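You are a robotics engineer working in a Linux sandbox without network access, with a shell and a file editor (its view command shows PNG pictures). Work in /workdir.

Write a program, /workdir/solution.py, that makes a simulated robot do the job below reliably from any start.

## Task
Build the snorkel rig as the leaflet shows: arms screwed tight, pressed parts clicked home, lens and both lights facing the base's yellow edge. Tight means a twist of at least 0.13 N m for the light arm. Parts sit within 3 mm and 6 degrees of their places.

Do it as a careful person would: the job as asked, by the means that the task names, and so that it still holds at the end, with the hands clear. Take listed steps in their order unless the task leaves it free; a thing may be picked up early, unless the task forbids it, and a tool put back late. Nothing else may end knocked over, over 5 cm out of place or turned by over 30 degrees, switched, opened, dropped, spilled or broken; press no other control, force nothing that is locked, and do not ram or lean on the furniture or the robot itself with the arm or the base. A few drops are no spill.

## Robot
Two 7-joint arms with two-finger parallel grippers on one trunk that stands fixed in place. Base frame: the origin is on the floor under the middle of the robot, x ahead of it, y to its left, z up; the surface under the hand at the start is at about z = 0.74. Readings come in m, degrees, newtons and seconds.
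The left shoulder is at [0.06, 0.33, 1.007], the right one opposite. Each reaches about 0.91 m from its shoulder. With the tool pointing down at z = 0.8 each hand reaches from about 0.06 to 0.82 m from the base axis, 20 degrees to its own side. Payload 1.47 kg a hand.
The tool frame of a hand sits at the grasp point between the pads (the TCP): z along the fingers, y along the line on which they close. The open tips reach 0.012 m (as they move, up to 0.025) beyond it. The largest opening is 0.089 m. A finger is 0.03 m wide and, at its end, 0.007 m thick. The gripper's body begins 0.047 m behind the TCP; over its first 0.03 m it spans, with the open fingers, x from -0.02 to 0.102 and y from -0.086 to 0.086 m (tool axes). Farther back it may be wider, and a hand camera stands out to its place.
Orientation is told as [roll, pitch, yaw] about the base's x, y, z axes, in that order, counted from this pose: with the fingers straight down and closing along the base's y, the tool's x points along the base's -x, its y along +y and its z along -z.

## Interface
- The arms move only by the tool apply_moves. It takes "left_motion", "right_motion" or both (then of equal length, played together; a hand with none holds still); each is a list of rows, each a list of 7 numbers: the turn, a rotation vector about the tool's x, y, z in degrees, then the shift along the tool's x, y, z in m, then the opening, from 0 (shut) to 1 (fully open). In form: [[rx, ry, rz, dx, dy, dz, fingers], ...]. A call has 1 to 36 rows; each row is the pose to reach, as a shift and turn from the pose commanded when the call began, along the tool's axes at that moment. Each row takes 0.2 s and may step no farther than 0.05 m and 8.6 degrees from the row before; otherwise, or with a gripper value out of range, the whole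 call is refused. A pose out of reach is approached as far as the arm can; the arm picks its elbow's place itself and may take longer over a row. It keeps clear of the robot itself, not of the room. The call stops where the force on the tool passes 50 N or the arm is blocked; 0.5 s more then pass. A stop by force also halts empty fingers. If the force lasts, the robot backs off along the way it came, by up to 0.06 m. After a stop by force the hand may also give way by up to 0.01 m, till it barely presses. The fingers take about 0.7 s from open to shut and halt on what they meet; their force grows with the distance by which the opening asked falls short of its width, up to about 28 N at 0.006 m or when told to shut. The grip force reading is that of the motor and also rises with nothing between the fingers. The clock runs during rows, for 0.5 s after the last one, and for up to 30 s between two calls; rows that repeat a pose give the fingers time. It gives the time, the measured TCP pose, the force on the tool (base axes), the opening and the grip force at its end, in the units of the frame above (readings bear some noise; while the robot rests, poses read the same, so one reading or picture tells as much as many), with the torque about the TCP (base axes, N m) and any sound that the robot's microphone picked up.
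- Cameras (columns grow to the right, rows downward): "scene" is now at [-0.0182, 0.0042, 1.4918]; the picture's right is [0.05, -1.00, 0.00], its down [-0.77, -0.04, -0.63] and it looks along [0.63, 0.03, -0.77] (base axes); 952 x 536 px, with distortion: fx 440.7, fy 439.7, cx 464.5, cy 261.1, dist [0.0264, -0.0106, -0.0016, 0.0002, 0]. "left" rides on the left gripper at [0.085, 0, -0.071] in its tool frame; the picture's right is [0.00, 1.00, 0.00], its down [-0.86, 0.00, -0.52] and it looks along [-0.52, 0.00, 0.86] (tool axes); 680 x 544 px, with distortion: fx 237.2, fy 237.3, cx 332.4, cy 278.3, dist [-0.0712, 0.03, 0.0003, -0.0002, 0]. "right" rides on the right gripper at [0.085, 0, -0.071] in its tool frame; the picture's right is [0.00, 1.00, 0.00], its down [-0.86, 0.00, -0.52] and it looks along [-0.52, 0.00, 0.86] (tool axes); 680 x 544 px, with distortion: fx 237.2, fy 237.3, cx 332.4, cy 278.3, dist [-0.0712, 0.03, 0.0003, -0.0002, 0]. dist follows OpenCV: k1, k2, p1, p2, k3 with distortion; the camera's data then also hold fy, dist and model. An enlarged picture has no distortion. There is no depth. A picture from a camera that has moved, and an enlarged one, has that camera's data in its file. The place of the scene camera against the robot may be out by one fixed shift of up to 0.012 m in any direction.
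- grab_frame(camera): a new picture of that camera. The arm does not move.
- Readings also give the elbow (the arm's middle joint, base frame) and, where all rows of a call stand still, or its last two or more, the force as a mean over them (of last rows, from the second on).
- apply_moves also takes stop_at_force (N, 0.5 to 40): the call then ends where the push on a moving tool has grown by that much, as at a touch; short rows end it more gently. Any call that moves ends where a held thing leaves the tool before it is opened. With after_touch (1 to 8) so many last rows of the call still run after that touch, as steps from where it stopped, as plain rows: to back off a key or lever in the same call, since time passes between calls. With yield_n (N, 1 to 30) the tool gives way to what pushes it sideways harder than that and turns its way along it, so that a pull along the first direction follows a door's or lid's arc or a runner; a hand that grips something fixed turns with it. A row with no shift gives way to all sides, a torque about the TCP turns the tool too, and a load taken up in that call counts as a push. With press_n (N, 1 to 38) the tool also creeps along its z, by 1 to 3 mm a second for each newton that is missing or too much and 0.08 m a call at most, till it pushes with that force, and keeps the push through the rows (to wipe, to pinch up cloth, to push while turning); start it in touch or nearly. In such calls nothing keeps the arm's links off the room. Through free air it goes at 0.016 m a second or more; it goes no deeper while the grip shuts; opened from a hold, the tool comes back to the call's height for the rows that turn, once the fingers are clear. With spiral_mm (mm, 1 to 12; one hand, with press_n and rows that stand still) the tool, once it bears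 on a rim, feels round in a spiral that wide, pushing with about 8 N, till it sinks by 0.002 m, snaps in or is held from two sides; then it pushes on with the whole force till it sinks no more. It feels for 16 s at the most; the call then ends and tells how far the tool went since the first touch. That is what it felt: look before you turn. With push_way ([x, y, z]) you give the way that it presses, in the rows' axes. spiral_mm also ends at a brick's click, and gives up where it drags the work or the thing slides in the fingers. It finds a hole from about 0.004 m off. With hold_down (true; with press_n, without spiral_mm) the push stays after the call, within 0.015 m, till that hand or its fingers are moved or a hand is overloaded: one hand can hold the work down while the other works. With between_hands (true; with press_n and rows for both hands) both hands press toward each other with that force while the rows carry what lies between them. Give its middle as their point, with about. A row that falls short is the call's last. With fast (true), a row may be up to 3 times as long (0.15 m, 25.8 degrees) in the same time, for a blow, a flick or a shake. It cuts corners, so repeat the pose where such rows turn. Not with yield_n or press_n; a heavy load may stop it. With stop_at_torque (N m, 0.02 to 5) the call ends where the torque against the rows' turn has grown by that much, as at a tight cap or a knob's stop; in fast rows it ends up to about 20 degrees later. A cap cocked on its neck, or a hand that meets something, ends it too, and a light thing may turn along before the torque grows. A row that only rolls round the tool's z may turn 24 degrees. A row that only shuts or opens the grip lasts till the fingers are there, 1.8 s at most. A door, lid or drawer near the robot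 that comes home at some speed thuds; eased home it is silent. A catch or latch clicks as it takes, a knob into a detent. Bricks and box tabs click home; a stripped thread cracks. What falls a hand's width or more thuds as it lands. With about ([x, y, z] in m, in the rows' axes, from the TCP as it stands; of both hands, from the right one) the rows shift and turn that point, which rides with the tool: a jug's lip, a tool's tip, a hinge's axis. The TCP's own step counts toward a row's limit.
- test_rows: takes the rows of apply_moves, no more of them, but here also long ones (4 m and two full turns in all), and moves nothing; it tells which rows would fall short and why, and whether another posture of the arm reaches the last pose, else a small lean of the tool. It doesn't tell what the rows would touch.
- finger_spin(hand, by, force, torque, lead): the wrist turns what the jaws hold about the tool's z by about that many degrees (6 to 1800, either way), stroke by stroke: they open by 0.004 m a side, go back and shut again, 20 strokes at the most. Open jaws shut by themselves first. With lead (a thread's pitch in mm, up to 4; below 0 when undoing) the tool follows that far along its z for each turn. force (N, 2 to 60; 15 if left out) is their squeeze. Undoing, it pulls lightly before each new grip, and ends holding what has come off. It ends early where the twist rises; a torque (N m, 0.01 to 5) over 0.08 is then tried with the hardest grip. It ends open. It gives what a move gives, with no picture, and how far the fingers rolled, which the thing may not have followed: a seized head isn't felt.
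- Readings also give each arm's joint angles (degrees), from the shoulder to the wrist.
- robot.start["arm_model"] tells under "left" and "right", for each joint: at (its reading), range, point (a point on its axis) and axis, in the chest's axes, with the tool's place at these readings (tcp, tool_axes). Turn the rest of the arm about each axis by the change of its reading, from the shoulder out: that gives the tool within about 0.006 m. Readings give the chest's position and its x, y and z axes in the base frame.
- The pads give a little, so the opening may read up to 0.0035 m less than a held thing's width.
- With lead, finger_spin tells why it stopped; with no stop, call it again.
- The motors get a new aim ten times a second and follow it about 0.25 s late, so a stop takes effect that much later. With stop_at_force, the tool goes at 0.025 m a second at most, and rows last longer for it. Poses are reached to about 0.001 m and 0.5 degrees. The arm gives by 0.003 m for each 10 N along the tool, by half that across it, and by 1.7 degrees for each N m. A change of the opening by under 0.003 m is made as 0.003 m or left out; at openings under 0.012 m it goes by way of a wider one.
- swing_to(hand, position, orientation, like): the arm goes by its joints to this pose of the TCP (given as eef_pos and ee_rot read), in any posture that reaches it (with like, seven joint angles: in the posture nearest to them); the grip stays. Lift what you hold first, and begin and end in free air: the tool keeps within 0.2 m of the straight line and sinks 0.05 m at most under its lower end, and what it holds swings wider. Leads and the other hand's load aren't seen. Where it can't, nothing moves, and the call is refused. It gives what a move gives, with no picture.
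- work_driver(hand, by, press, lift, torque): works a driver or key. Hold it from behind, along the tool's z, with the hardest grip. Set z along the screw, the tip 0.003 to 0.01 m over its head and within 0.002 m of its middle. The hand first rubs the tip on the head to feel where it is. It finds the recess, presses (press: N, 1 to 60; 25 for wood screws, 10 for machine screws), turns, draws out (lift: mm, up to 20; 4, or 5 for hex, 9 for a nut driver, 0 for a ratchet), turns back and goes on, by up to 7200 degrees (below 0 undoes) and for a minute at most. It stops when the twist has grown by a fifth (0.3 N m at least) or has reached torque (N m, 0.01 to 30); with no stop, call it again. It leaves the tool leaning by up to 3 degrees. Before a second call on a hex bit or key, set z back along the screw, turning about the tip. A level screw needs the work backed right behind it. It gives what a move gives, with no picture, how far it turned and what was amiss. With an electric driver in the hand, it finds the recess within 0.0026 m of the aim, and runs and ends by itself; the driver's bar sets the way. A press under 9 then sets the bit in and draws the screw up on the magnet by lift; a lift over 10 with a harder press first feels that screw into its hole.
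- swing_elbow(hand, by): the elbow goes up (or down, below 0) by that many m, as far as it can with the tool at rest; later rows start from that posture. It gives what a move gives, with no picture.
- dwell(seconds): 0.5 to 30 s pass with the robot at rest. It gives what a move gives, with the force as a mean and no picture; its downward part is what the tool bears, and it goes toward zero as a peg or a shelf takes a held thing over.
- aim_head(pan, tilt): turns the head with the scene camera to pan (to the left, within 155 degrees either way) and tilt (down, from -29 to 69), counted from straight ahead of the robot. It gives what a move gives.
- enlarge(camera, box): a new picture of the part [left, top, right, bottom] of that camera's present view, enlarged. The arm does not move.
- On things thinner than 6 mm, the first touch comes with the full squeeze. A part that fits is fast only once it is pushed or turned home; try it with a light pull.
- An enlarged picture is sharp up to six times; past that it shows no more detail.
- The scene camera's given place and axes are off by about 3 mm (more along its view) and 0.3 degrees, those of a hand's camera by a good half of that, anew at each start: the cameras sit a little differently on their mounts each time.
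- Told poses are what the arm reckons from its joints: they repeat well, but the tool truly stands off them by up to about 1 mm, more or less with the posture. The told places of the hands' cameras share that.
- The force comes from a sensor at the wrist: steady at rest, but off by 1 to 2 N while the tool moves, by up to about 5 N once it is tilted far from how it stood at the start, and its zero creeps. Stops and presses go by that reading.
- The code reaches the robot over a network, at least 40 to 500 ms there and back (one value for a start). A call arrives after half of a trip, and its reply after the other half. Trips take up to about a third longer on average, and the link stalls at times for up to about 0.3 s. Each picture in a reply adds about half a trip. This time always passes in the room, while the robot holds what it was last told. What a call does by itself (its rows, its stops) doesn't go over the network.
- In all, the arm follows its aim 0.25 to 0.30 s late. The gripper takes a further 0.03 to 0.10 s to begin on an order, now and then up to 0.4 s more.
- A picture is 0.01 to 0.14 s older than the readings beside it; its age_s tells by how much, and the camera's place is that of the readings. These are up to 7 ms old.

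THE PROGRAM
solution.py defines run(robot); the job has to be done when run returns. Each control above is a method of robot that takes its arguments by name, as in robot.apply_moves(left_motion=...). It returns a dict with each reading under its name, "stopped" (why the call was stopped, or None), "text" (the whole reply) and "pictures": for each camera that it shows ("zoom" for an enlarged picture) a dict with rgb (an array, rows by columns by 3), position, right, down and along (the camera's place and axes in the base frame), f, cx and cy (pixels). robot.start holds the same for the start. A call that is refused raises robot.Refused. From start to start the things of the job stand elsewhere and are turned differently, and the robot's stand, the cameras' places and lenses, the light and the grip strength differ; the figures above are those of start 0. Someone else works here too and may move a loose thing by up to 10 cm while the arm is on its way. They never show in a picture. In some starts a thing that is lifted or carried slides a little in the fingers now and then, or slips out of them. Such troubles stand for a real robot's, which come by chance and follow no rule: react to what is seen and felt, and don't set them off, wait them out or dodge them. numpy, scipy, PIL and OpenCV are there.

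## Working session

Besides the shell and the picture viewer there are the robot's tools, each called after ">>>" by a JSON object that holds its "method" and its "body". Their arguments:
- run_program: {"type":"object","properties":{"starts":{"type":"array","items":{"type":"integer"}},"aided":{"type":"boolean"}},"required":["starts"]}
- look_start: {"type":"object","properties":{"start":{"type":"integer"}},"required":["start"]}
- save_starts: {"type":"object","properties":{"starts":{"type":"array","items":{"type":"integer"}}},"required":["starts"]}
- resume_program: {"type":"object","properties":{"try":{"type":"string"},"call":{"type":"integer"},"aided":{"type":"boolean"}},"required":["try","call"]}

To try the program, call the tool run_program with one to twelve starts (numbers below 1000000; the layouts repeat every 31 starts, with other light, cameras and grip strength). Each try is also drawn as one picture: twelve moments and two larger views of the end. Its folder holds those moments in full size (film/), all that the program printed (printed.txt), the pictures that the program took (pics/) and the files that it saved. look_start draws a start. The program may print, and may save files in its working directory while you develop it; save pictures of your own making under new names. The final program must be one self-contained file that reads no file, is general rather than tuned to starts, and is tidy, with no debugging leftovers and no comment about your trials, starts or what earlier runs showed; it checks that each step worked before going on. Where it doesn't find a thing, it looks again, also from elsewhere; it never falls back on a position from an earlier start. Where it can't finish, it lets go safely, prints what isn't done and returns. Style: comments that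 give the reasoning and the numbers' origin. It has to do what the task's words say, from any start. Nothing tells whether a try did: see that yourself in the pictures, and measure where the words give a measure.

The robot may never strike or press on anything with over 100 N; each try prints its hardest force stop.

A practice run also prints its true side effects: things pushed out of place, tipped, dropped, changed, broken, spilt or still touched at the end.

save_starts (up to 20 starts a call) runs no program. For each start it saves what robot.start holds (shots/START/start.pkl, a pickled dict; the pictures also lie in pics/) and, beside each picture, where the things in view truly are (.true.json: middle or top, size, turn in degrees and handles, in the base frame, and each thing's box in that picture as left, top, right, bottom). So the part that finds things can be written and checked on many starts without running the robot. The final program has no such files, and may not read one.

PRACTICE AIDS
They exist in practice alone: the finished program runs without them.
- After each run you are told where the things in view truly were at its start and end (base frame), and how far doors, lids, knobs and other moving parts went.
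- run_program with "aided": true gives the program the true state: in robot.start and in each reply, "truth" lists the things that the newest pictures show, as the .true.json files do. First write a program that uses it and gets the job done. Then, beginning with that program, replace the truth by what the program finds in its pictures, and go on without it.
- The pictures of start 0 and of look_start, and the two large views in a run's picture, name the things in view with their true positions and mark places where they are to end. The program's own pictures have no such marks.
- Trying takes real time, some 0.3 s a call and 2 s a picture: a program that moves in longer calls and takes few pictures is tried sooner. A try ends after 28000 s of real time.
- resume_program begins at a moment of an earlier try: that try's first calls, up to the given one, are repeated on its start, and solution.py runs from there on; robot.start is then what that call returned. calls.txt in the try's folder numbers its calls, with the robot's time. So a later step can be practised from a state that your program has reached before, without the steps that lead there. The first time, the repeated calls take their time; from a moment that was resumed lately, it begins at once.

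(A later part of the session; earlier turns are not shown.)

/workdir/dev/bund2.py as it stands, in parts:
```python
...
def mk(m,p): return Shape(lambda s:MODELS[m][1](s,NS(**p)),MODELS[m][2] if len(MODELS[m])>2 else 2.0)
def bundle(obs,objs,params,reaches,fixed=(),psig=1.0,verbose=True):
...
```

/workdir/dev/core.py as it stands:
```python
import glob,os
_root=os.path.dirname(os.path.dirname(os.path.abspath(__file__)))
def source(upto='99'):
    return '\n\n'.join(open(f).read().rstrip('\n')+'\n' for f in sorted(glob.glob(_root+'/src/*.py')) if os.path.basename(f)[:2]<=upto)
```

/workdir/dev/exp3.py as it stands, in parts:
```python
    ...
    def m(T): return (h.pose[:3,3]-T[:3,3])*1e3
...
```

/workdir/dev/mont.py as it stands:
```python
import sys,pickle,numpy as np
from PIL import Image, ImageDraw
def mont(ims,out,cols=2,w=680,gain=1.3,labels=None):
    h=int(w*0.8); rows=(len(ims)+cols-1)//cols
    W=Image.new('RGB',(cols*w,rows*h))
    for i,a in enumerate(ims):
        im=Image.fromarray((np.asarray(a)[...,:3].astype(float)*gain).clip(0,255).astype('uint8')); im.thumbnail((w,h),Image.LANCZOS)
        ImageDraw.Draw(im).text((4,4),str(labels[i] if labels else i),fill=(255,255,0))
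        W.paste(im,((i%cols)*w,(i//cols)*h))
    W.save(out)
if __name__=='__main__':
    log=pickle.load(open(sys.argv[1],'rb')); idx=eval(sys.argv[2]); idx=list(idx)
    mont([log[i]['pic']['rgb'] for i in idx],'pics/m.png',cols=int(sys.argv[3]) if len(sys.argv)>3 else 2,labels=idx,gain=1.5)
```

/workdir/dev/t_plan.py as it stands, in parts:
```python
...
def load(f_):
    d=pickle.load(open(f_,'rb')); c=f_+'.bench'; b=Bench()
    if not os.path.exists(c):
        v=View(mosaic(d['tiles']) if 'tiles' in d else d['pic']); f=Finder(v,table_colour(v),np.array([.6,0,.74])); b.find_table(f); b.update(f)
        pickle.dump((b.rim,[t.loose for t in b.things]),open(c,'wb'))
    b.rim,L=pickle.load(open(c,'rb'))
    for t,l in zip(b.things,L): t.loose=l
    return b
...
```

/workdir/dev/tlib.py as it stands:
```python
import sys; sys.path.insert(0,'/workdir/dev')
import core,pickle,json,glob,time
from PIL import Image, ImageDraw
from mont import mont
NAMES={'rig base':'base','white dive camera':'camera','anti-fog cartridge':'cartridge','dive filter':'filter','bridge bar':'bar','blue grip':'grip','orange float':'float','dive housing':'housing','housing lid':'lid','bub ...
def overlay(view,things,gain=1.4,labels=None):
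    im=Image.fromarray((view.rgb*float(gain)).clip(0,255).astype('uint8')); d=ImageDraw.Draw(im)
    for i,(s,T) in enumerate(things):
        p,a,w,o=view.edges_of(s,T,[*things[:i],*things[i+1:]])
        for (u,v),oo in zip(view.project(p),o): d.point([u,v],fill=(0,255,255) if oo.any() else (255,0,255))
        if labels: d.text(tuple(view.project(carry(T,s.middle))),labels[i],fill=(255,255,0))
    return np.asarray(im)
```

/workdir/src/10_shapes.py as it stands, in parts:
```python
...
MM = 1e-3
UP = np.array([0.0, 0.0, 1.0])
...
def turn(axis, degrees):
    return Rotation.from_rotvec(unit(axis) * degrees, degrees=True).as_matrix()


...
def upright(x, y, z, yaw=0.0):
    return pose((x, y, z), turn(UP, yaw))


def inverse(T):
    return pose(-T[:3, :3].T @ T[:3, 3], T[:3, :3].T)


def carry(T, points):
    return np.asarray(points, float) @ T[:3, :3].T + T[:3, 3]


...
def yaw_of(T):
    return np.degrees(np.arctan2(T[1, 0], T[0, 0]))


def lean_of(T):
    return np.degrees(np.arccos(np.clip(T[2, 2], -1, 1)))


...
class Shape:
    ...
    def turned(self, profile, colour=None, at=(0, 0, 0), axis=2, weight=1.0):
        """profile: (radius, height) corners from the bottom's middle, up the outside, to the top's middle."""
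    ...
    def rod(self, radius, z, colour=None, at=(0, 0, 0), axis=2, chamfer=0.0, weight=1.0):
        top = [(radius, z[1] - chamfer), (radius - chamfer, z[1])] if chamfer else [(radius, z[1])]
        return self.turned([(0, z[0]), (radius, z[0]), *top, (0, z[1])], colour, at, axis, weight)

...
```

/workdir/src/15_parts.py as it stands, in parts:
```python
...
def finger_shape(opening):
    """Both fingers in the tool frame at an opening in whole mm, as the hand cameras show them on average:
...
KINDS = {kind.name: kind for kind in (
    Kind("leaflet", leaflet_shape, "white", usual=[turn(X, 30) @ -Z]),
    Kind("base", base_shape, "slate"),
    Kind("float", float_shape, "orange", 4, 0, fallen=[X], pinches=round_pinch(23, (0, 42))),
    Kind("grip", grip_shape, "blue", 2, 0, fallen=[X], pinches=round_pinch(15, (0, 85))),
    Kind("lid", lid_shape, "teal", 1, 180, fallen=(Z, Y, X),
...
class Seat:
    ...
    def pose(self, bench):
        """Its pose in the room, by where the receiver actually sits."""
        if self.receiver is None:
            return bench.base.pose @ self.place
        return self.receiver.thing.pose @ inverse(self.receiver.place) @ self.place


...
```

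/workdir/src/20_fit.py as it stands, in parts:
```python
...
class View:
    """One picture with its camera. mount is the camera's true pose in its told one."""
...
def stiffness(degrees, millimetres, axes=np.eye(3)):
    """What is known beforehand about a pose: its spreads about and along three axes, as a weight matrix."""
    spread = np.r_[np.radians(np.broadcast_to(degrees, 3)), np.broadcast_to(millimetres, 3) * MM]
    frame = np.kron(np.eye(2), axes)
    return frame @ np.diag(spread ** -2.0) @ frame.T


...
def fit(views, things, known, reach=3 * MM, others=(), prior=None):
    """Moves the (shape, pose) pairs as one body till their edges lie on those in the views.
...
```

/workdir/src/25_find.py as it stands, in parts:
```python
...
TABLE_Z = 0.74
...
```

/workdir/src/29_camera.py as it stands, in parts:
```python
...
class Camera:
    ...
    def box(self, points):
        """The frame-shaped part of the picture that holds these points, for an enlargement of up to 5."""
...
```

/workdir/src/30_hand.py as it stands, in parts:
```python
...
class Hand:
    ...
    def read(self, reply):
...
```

View /workdir/pics/m.png

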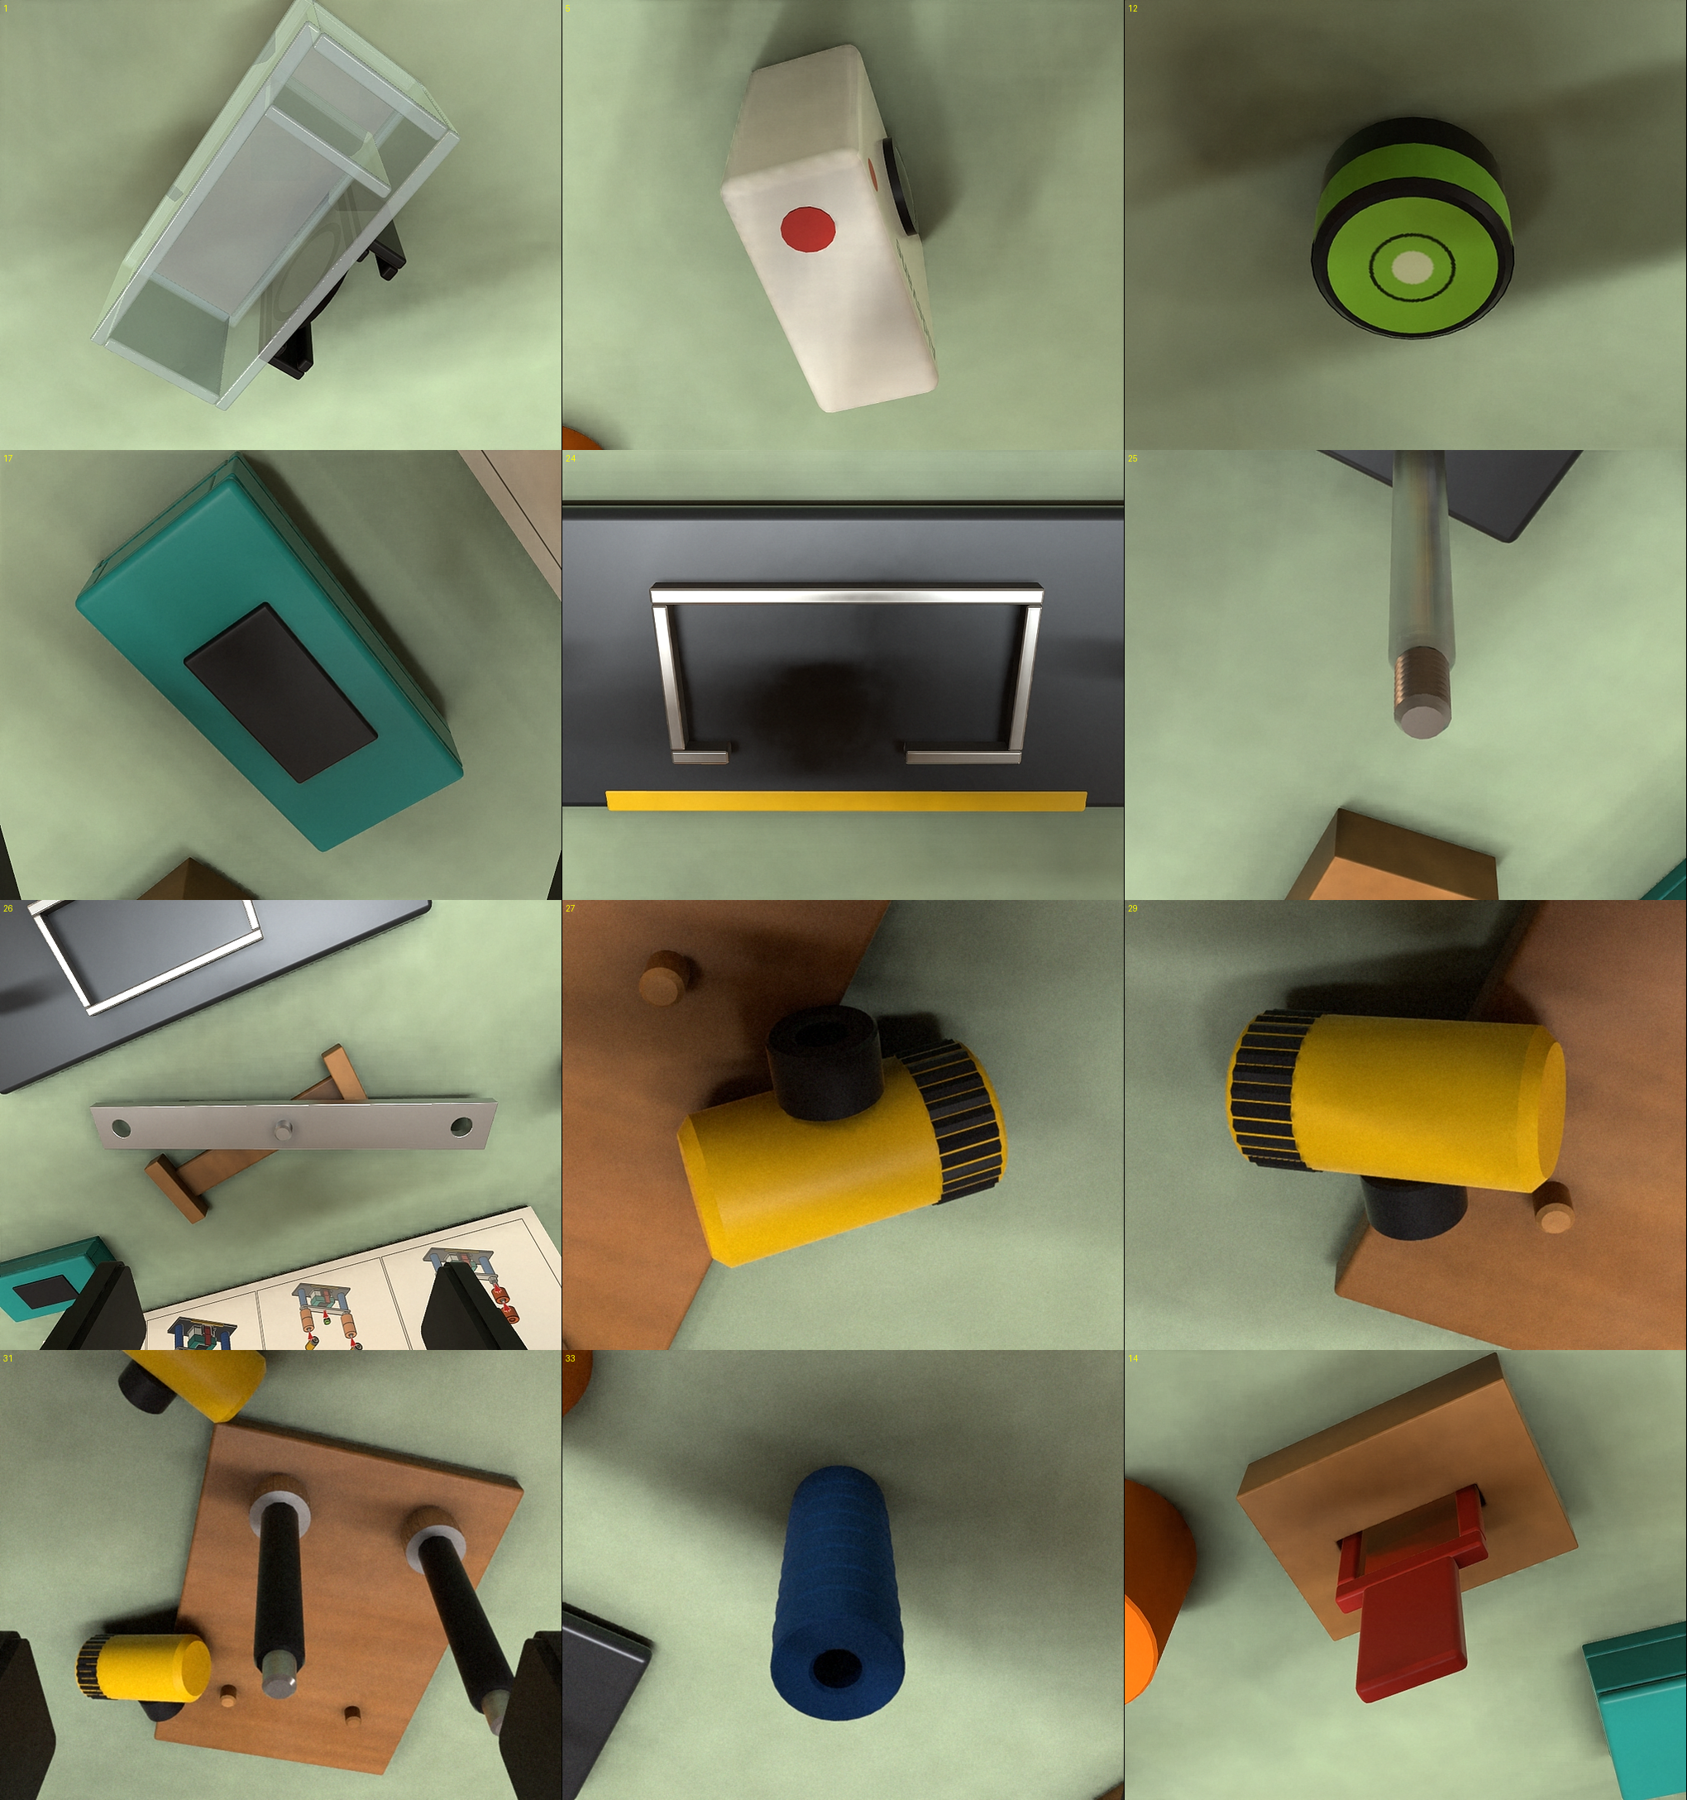

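```bash
cd /workdir && cat > dev/models.py <<'E'
P0=dict(
 base=dict(L=125,W=40,h=11,b=1.8,yl=70,y0=-42,y1=-35.5,yz0=5,yz=11.2,pr=5,ph=101,tr=4,th=114.5,tc=1.15,px=100,cx=44.3,cy=20,cw=3.5,ch=17.5,g0=-32.5,g1=16.3,cb=0.5),
 housing=dict(L=43,W=19,h=42,w=3.2,b=0.6,d0=23.85,d1=26.5,dh=40,fl=3.2,hx=-8,ho=21.5,hi=18.9,hr=14.3,hy=-32,s0=-23.5,s1=-29.2,hh=30,hb=0.5,hf=3.4,rr=13.3,rz=21.8,ry=-23.2),
 camera=dict(L=31,y0=-12.1,y1=15,h=52,b=2.9,bx=18,by=1.5,br=5,bh=52.4,lx=1,lz=20.5,lr=12,ly=-14.6),
 cartridge=dict(L=6,W=14.5,h=52,b=1),
 filter=dict(L=18,W=2.5,h=36,b=0.6,tl=10.8,tw=2.2,th=68),
 lid=dict(L=46.5,W=22.5,h=25,b=1.5,pl=21,pw=10.7,ph=26,pb=0.5),
 level=dict(r=13,h=17,ri=11,z1=7,z2=15.5,mr=5.3),
 float=dict(r=23,h=42,c=1,ri=8.65,ci=1.05),
 grip=dict(r=14.2,rt=14,h=85,ri=5.5),
 bar=dict(L=116,W=14,h=8,b=0.7,hr=6,pr=4.5,ph=17,pc=0.8,px=100),
 arm=dict(nr=13,nh=16,r=7.8,h=104,pr=5,ph=114,pc=1),
 light=dict(r=16,z=29,yb=31,yf=-30.5,c=3,fc=1.5,br=16.6,b0=-29,b1=-16,sr=11,sy=0,hr=5.2),
)
def m_base(s,g):
    s.box((-g.L,g.L),(-g.W,g.W),(0,g.h),'slate',g.b); s.box((-g.yl,g.yl),(g.y0,g.y1),(g.yz0,g.yz),'yellow',0.3)
    for x in(-g.px,g.px): s.rod(g.pr,(g.h,g.ph),'steel',(x,0,0)).rod(g.tr,(g.ph,g.th),'steel',(x,0,0),chamfer=g.tc)
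    X=g.cx+g.cw
    s.box((-X,X),(g.cy,g.cy+g.cw),(g.h-2,g.ch),'steel',g.cb)
    for a in((-X,g.g0),(g.g1,X)): s.box(a,(-g.cy-g.cw,-g.cy),(g.h-2,g.ch),'steel',g.cb)
    for a in(-1,1): s.box((a*g.cx,a*X),(-g.cy,g.cy),(g.h-2,g.ch),'steel',g.cb)
def m_housing(s,g):
    for a in(-1,1):
        s.box((-g.L,g.L),(a*g.W,a*(g.W-g.w)),(0,g.h),'clear',g.b); s.box((a*g.L,a*(g.L-g.w)),(-g.W+g.w,g.W-g.w),(0,g.h),'clear',g.b)
        s.box((g.hx+a*g.ho,g.hx+a*g.hi),(g.hy,-g.W),(0,g.hh),'black',g.hb)
        for y in((g.hy,g.s1),(g.s0,-g.W)): s.box((g.hx+a*g.hr,g.hx+a*g.hi),y,(0,g.hh),'black',g.hb)
    s.box((g.d0,g.d1),(-g.W+g.w,g.W-g.w),(g.fl,g.dh),'clear',g.b)
    s.box((-g.L+g.w,g.L-g.w),(-g.W+g.w,g.W-g.w),(0,g.fl),'clear',weight=0)
    s.box((g.hx-g.hi,g.hx+g.hi),(g.hy,-g.W),(0,g.hf),'black',g.hb)
    s.rod(g.rr,(g.ry,-g.W),None,(g.hx,0,g.rz),1,weight=.3)
def m_camera(s,g): s.box((-g.L,g.L),(g.y0,g.y1),(0,g.h),'white',g.b).rod(g.br,(g.h-1,g.bh),'red',(g.bx,g.by,0)).rod(g.lr,(g.ly,g.y0+1),'black',(g.lx,0,g.lz),1)
def m_cartridge(s,g): s.box((-g.L,g.L),(-g.W,g.W),(0,g.h),'purple',g.b)
def m_filter(s,g): s.box((-g.L,g.L),(-g.W,g.W),(0,g.h),'red',g.b).box((-g.tl,g.tl),(-g.tw,g.tw),(g.h-1,g.th),'red',g.b)
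def m_lid(s,g): s.box((-g.L,g.L),(-g.W,g.W),(0,g.h),'teal',g.b).box((-g.pl,g.pl),(-g.pw,g.pw),(g.h-1,g.ph),'black',g.pb)
def m_level(s,g): s.rod(g.r,(0,g.z1),'black').rod(g.r-.1,(g.z1,g.z2),'green').rod(g.r,(g.z2,g.h),'black').rod(g.ri,(g.h-.1,g.h+.05),'green')
def m_float(s,g): s.turned([(0,0),(g.r-g.c,0),(g.r,g.c),(g.r,g.h-g.c),(g.r-g.c,g.h),(g.ri+g.ci,g.h),(g.ri,g.h-g.ci),(0,g.h-g.ci)],'orange')
def m_grip(s,g): s.rod(g.r,(0,g.h-3),'blue').turned([(0,g.h-3),(g.rt,g.h-3),(g.rt,g.h),(g.ri,g.h),(0,g.h)],'blue')
def m_bar(s,g):
    s.box((-g.L,g.L),(-g.W,g.W),(0,g.h),'steel',g.b).rod(g.pr,(g.h,g.ph),'steel',chamfer=g.pc)
    for x in(-g.px,g.px): s.rod(g.hr,(g.h-.1,g.h+.05),None,(x,0,0))
def m_arm(s,g): s.rod(g.nr,(0,g.nh)).rod(g.r,(g.nh,g.h),'black').rod(g.pr,(g.h,g.ph),'steel',chamfer=g.pc)
def m_light(s,g):
    s.turned([(0,g.yf),(g.r-g.fc,g.yf),(g.r,g.yf+g.fc),(g.r,g.yb-g.c),(g.r-g.c,g.yb),(0,g.yb)],'yellow',(0,0,g.z),axis=1)
    s.rod(g.br,(g.b0,g.b1),'black',(0,0,g.z),axis=1).turned([(0,0),(g.hr,0),(g.sr,0),(g.sr,20),(0,20)],'black',(0,g.sy,0))
MODELS={k:(p,globals()['m_'+k]) for k,p in P0.items()}
E
cat > dev/fit3.py <<'E'
exec(open('/workdir/dev/tlib.py').read()); exec(core.source('25')); exec(open('dev/bund2.py').read()); exec(open('dev/models.py').read())
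np.set_printoptions(suppress=True,linewidth=200,precision=2)
HANGING=np.diag([-1.0,1,-1]); c,s_=np.cos(np.radians(31.15)),np.sin(np.radians(31.15))
NOM=pose((.085,0,-.071),np.array([[0,1,0],[-c,0,-s_],[-s_,0,c]]).T)
def setp(v,P): v.told=P; v.pose=P; v.eye=P[:3,3]; return v
d=pickle.load(open('shots/1/start.pkl','rb')); M={}
for h in('left','right'):
    T,met=fit([setp(View(d['pictures'][h]),NOM)],[(finger_shape(89),np.eye(4))],stiffness(.17,(1.1,1.1,1.8),NOM[:3,:3]),4*MM); M[h]=inverse(T)@NOM
obs=[];objs={}
for l in pickle.load(open('runs/006_start1/log.pkl','rb')):
    n={'cart':'cartridge','post':'base'}.get(l['name'],l['name']); k=KINDS[n]
    E=pose(l['pos'],Rotation.from_euler('xyz',l['rot'],degrees=True).as_matrix()@HANGING); v=setp(View(l['pic']),E@M[l['hand']]); v.blockers=[(finger_shape(89),E)]
    t=min([t for t in l['truth'] if NAMES.get(t['name'])==n],key=lambda t:np.linalg.norm(np.array(t['centre'])-l['pos']))
    key=(n,tuple(t['centre']))
    if key not in objs:
        sh=mk(n,P0[n]); best=None
        Rs=[turn(UP,t['yaw']+a) for a in(0,180)] if n!='light' else [turn(UP,a)@turn(Y,b) for a in range(0,360,10) for b in(60,80,100,-60,-80,-100)]
        for R in Rs:
            T=pose(np.array(t['centre'])-R@sh.middle,R); r=fit([v],[(sh,T)],stiffness((.1,.1,2) if n not in('bar','light','filter') else 8,(2,2,.3)),3*MM)
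            if best is None or r[1]>best[1]: best=r
        T=best[0]; flat=n not in('bar','light','filter','arm')
        if flat: T=upright(*T[:2,3],TABLE_Z,yaw_of(T))
        objs[key]=dict(model=n,T=T,known=stiffness((.02,.02,3),(3,3,.05)) if flat else stiffness(5,(3,3,.5)),t=t); print(n,t['size'],t['centre'],t['tilt'],round(best[1],2))
    obs.append(dict(view=v,objs=[key],known=stiffness(.1,.35)))
params={k:dict(p) for k,p in P0.items()}
bundle(obs,objs,params,[2,1.5,1.2,1,.8,.6,.5,.5])
for k,o in objs.items(): print(k[0],(carry(o['T'],mk(k[0],params[k[0]]).middle)-k[1])*1e3,round(lean_of(o['T']),1))
sel=eval(sys.argv[1]) if len(sys.argv)>1 else [5,12,20,24,25,27,31,33,17]
mont([overlay(obs[i]['view'],[(mk(objs[n]['model'],params[n[0]]),objs[n]['T']) for n in obs[i]['objs']]) for i in sel],'pics/m.png',cols=3,w=560,gain=1)
E
time python3 dev/fit3.py
```

```text
housing [0.086, 0.051, 0.042] [0.465, -0.323, 0.761] 0 0.79
camera [0.062, 0.03, 0.052] [0.378, -0.163, 0.766] 0 0.84
cartridge [0.012, 0.029, 0.052] [0.447, -0.514, 0.766] 0 0.89
level [0.026, 0.026, 0.017] [0.542, -0.505, 0.748] 0 0.78
filter [0.036, 0.005, 0.068] [0.626, -0.331, 0.78] 0 0.61
lid [0.093, 0.045, 0.026] [0.718, -0.256, 0.753] 0 0.71
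float [0.046, 0.046, 0.042] [0.615, -0.414, 0.761] 0 0.84
base [0.25, 0.082, 0.114] [0.547, -0.07, 0.797] 0 0.65
bar [0.232, 0.028, 0.017] [0.66, -0.045, 0.759] 6 0.33
light [0.032, 0.062, 0.045] [0.544, 0.379, 0.765] 89 0.68
arm [0.026, 0.026, 0.114] [0.638, 0.313, 0.809] 0 0.75
grip [0.03, 0.03, 0.085] [0.429, 0.085, 0.782] 0 0.47
met [0.29 0.68 0.81 0.9  0.96]
arm nr=13.04 nh=15.75 r=7.79 h=103.11? pr=4.99 ph=114.09? pc=1.26
bar L=116.08? W=14.40? h=8.05? b=0.53? hr=5.69? pr=4.73 ph=16.98? pc=0.72 px=99.82?
base L=124.97 W=39.89 h=11.39? b=3.70? yl=70.08 y0=-42.18 y1=-35.50? yz0=5.01? yz=10.61? pr=5.00 ph=100.37? tr=3.97 th=113.63? tc=0.05 px=100.13 cx=44.24 cy=20.26 cw=2.67 ch=17.92? g0=-32.47? g1=16.46 cb=0.05
camera L=31.07 y0=-12.10? y1=15.02? h=52.08 b=2.90 bx=18.01 by=1.50? br=5.05 bh=52.54 lx=1.74? lz=19.98? lr=11.22 ly=-14.59?
cartridge L=6.05 W=14.55 h=52.28 b=1.38?
filter L=18.18 W=2.56 h=36.55? b=1.57? tl=11.01 tw=2.46 th=68.55?
float r=23.11 h=41.09? c=0.05 ri=8.71 ci=1.16
grip r=15.46 rt=14.36 h=84.20 ri=4.78
housing L=42.88 W=18.83 h=41.82 w=3.06 b=0.05 d0=23.86 d1=26.27 dh=40.04 fl=3.46 hx=-7.94 ho=21.61 hi=19.39 hr=14.10 hy=-32.26 s0=-24.05 s1=-29.03 hh=30.53 hb=1.87 hf=3.16? rr=14.27 rz=20.64? ry=-23.66
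level r=13.34 h=15.05 ri=11.00? z1=6.81 z2=15.14 mr=5.30?
lid L=46.60 W=22.67 h=22.69 b=0.72 pl=22.20 pw=12.20 ph=26.88 pb=3.42?
light r=16.10 z=27.89 yb=31.23? yf=-30.30? c=3.22 fc=1.74 br=16.18 b0=-28.55? b1=-16.44? sr=11.17 sy=-0.38? hr=4.91?
view moves mean [ 0.02 -0.04 -0.01 -0.09 -0.09  0.  ] sd [0.06 0.03 0.03 0.13 0.25 0.16]
housing [ 0.19  0.05 -0.09] 0.0
camera [ 0.84 -0.14  0.28] 0.0
cartridge [ 0.43 -0.29  0.14] 0.0
level [-0.02 -0.31 -0.41] 0.0
filter [ 0.26 -0.36  0.56] 0.0
lid [-0.15  0.08  0.44] 0.0
float [ 0.73 -1.26 -0.45] 0.0
base [ 0.14  0.25 -0.19] 0.0
bar [ 0.47  0.88 -0.02] 3.2
light [ 0.32 -0.72 -0.18] 78.3
arm [ 0.03 -0.31  0.11] 0.1
grip [ 0.27 -0.26  0.1 ] 0.0
real	0m14.898s
user	0m14.739s
sys	0m0.465s
```

View /workdir/pics/m.png

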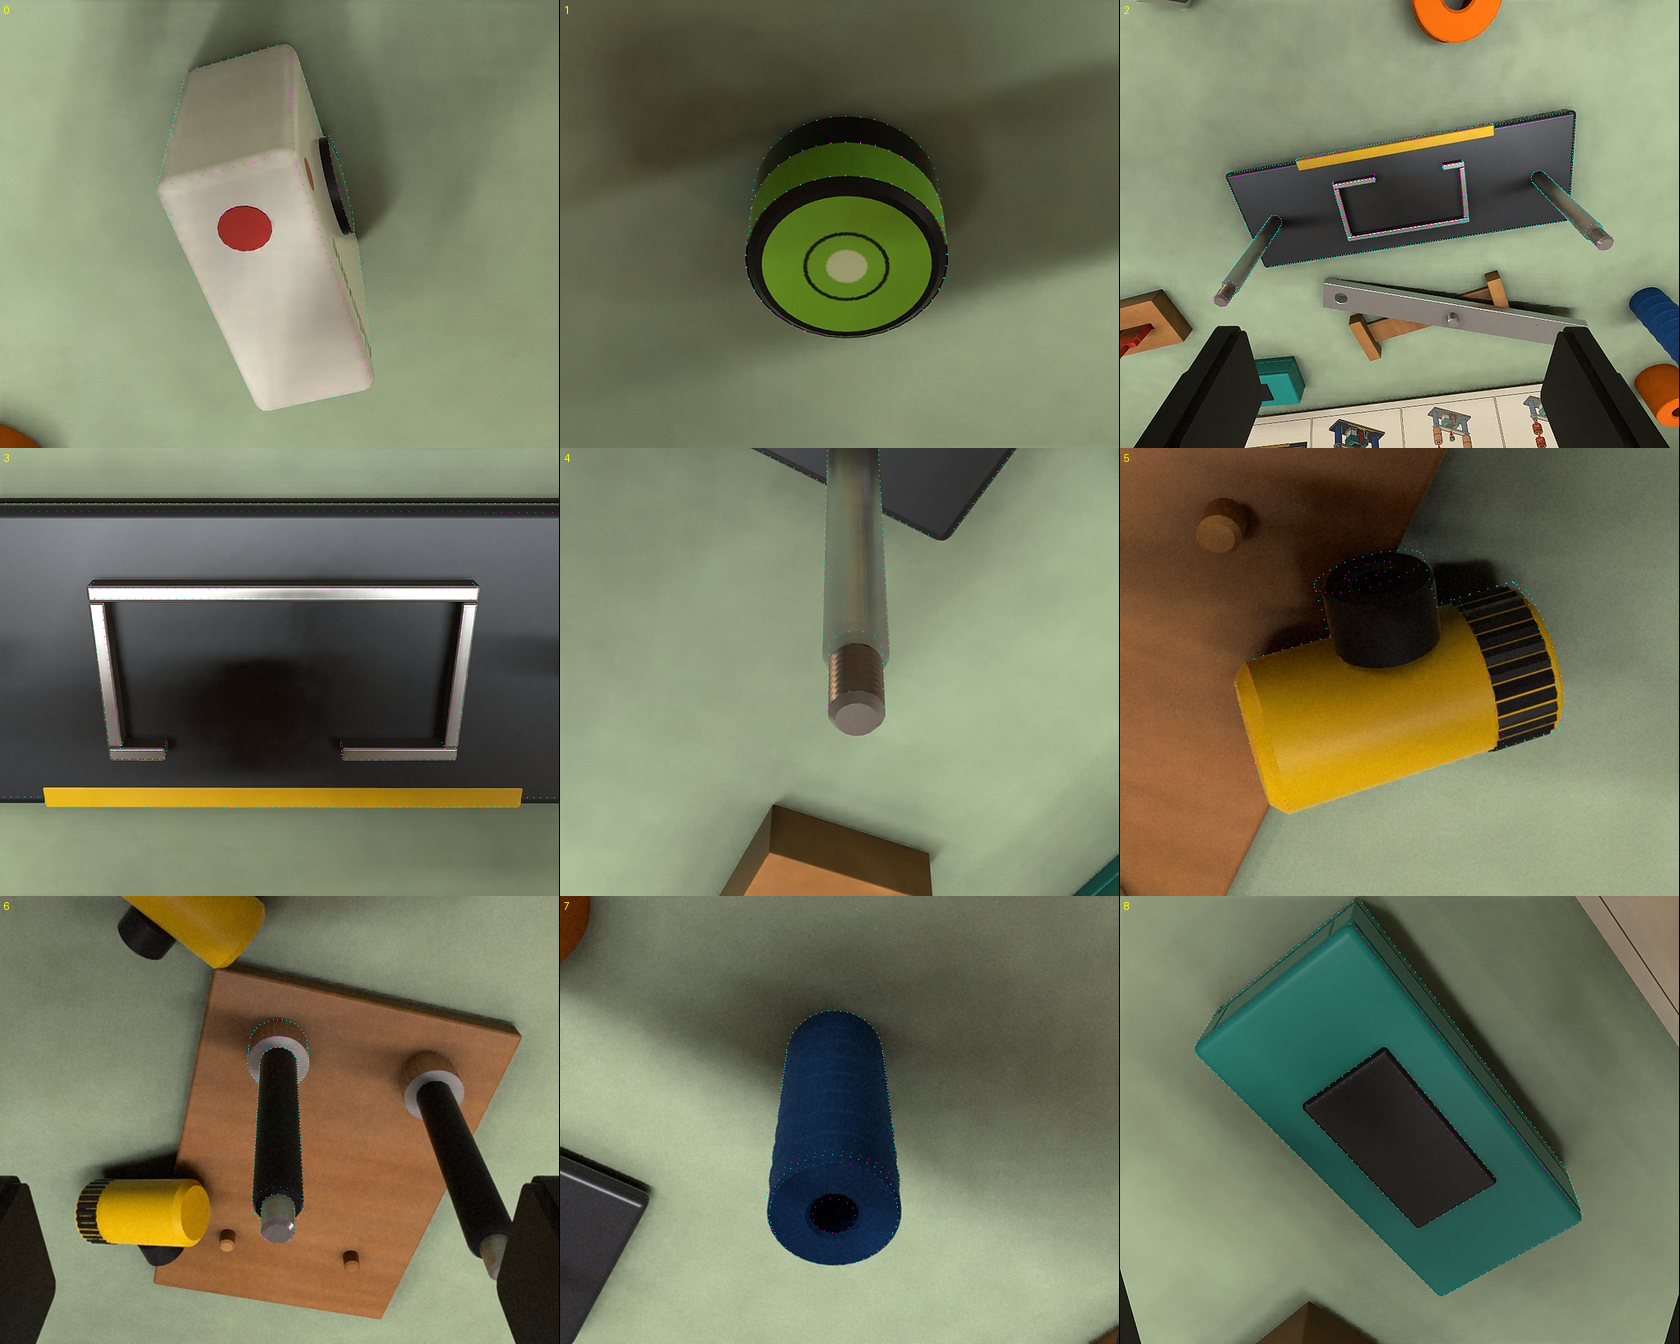

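```bash
cd /workdir && python3 - <<'E'
s=open('dev/models.py').read()
s=s.replace("h=11,b=1.8","h=10.7,b=1.5").replace("cb=0.5","cb=0.3").replace("cw=3.5","cw=3").replace("w=3.2,b=0.6","w=3.1,b=0.3").replace("hb=0.5","hb=0.3").replace("W=22.5,h=25,b=1.5","W=22.5,h=23.5,b=1.0").replace("pb=0.5","pb=0.3").replace("z1=7,z2=15.5","z1=7,z2=15").replace("h=36,b=0.6","h=36,b=0.5").replace("h=52,b=1)","h=52,b=1.2)")
open('dev/models.py','w').write(s)
s=open('dev/fit3.py').read()
s=s.replace(".5,.5])",".5,.5],fixed=[(m,k) for m in P0 for k in('b','cb','hb','pb') if m!='camera']+[('float','c'),('base','tc')])")
open('dev/fit3.py','w').write(s)
E
python3 dev/fit3.py "[17,18,24,22,28,29,30,13,26]" | tail -26 | head -14
```

```text
met [0.3  0.69 0.81 0.9  0.96]
arm nr=13.04 nh=15.75 r=7.79 h=103.11? pr=4.99 ph=114.09? pc=1.26
bar L=116.11? W=14.42 h=8.06? hr=5.71? pr=4.74 ph=16.95? pc=0.76? px=99.72?
base L=125.32 W=39.98 h=9.46? yl=70.21 y0=-42.27 y1=-35.55 yz0=9.65? yz=9.87? pr=5.01 ph=100.06? tr=4.02 th=114.56? px=100.38 cx=44.25 cy=20.23 cw=2.90 ch=17.25? g0=-32.51? g1=16.43?
camera L=31.07 y0=-12.10? y1=15.02? h=52.08 b=2.90 bx=18.01 by=1.50? br=5.05 bh=52.54 lx=1.74? lz=19.98? lr=11.22 ly=-14.59?
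cartridge L=6.00 W=14.51 h=52.21
filter L=17.79 W=2.47 h=36.35? tl=10.70 tw=2.25 th=68.55?
float r=23.02 h=42.57 ri=8.54 ci=1.52
grip r=15.46 rt=14.36 h=84.20 ri=4.78
housing L=42.97 W=18.87 h=42.08 w=3.19 d0=23.83 d1=26.51 dh=39.97 fl=3.18 hx=-7.91 ho=21.21 hi=19.79 hr=14.60 hy=-31.96 s0=-23.81 s1=-29.92 hh=30.11 hf=3.08? rr=14.31 rz=20.83? ry=-23.59
level r=13.25 h=16.45 ri=11.06 z1=6.81 z2=15.11 mr=5.30?
lid L=46.79 W=22.83 h=22.49 pl=21.48 pw=11.70 ph=25.44
light r=16.10 z=27.89 yb=31.23? yf=-30.30? c=3.22 fc=1.74 br=16.18 b0=-28.55? b1=-16.44? sr=11.17 sy=-0.38? hr=4.91?
view moves mean [ 0.02 -0.04 -0.01 -0.1  -0.1   0.  ] sd [0.06 0.04 0.03 0.14 0.23 0.15]
```

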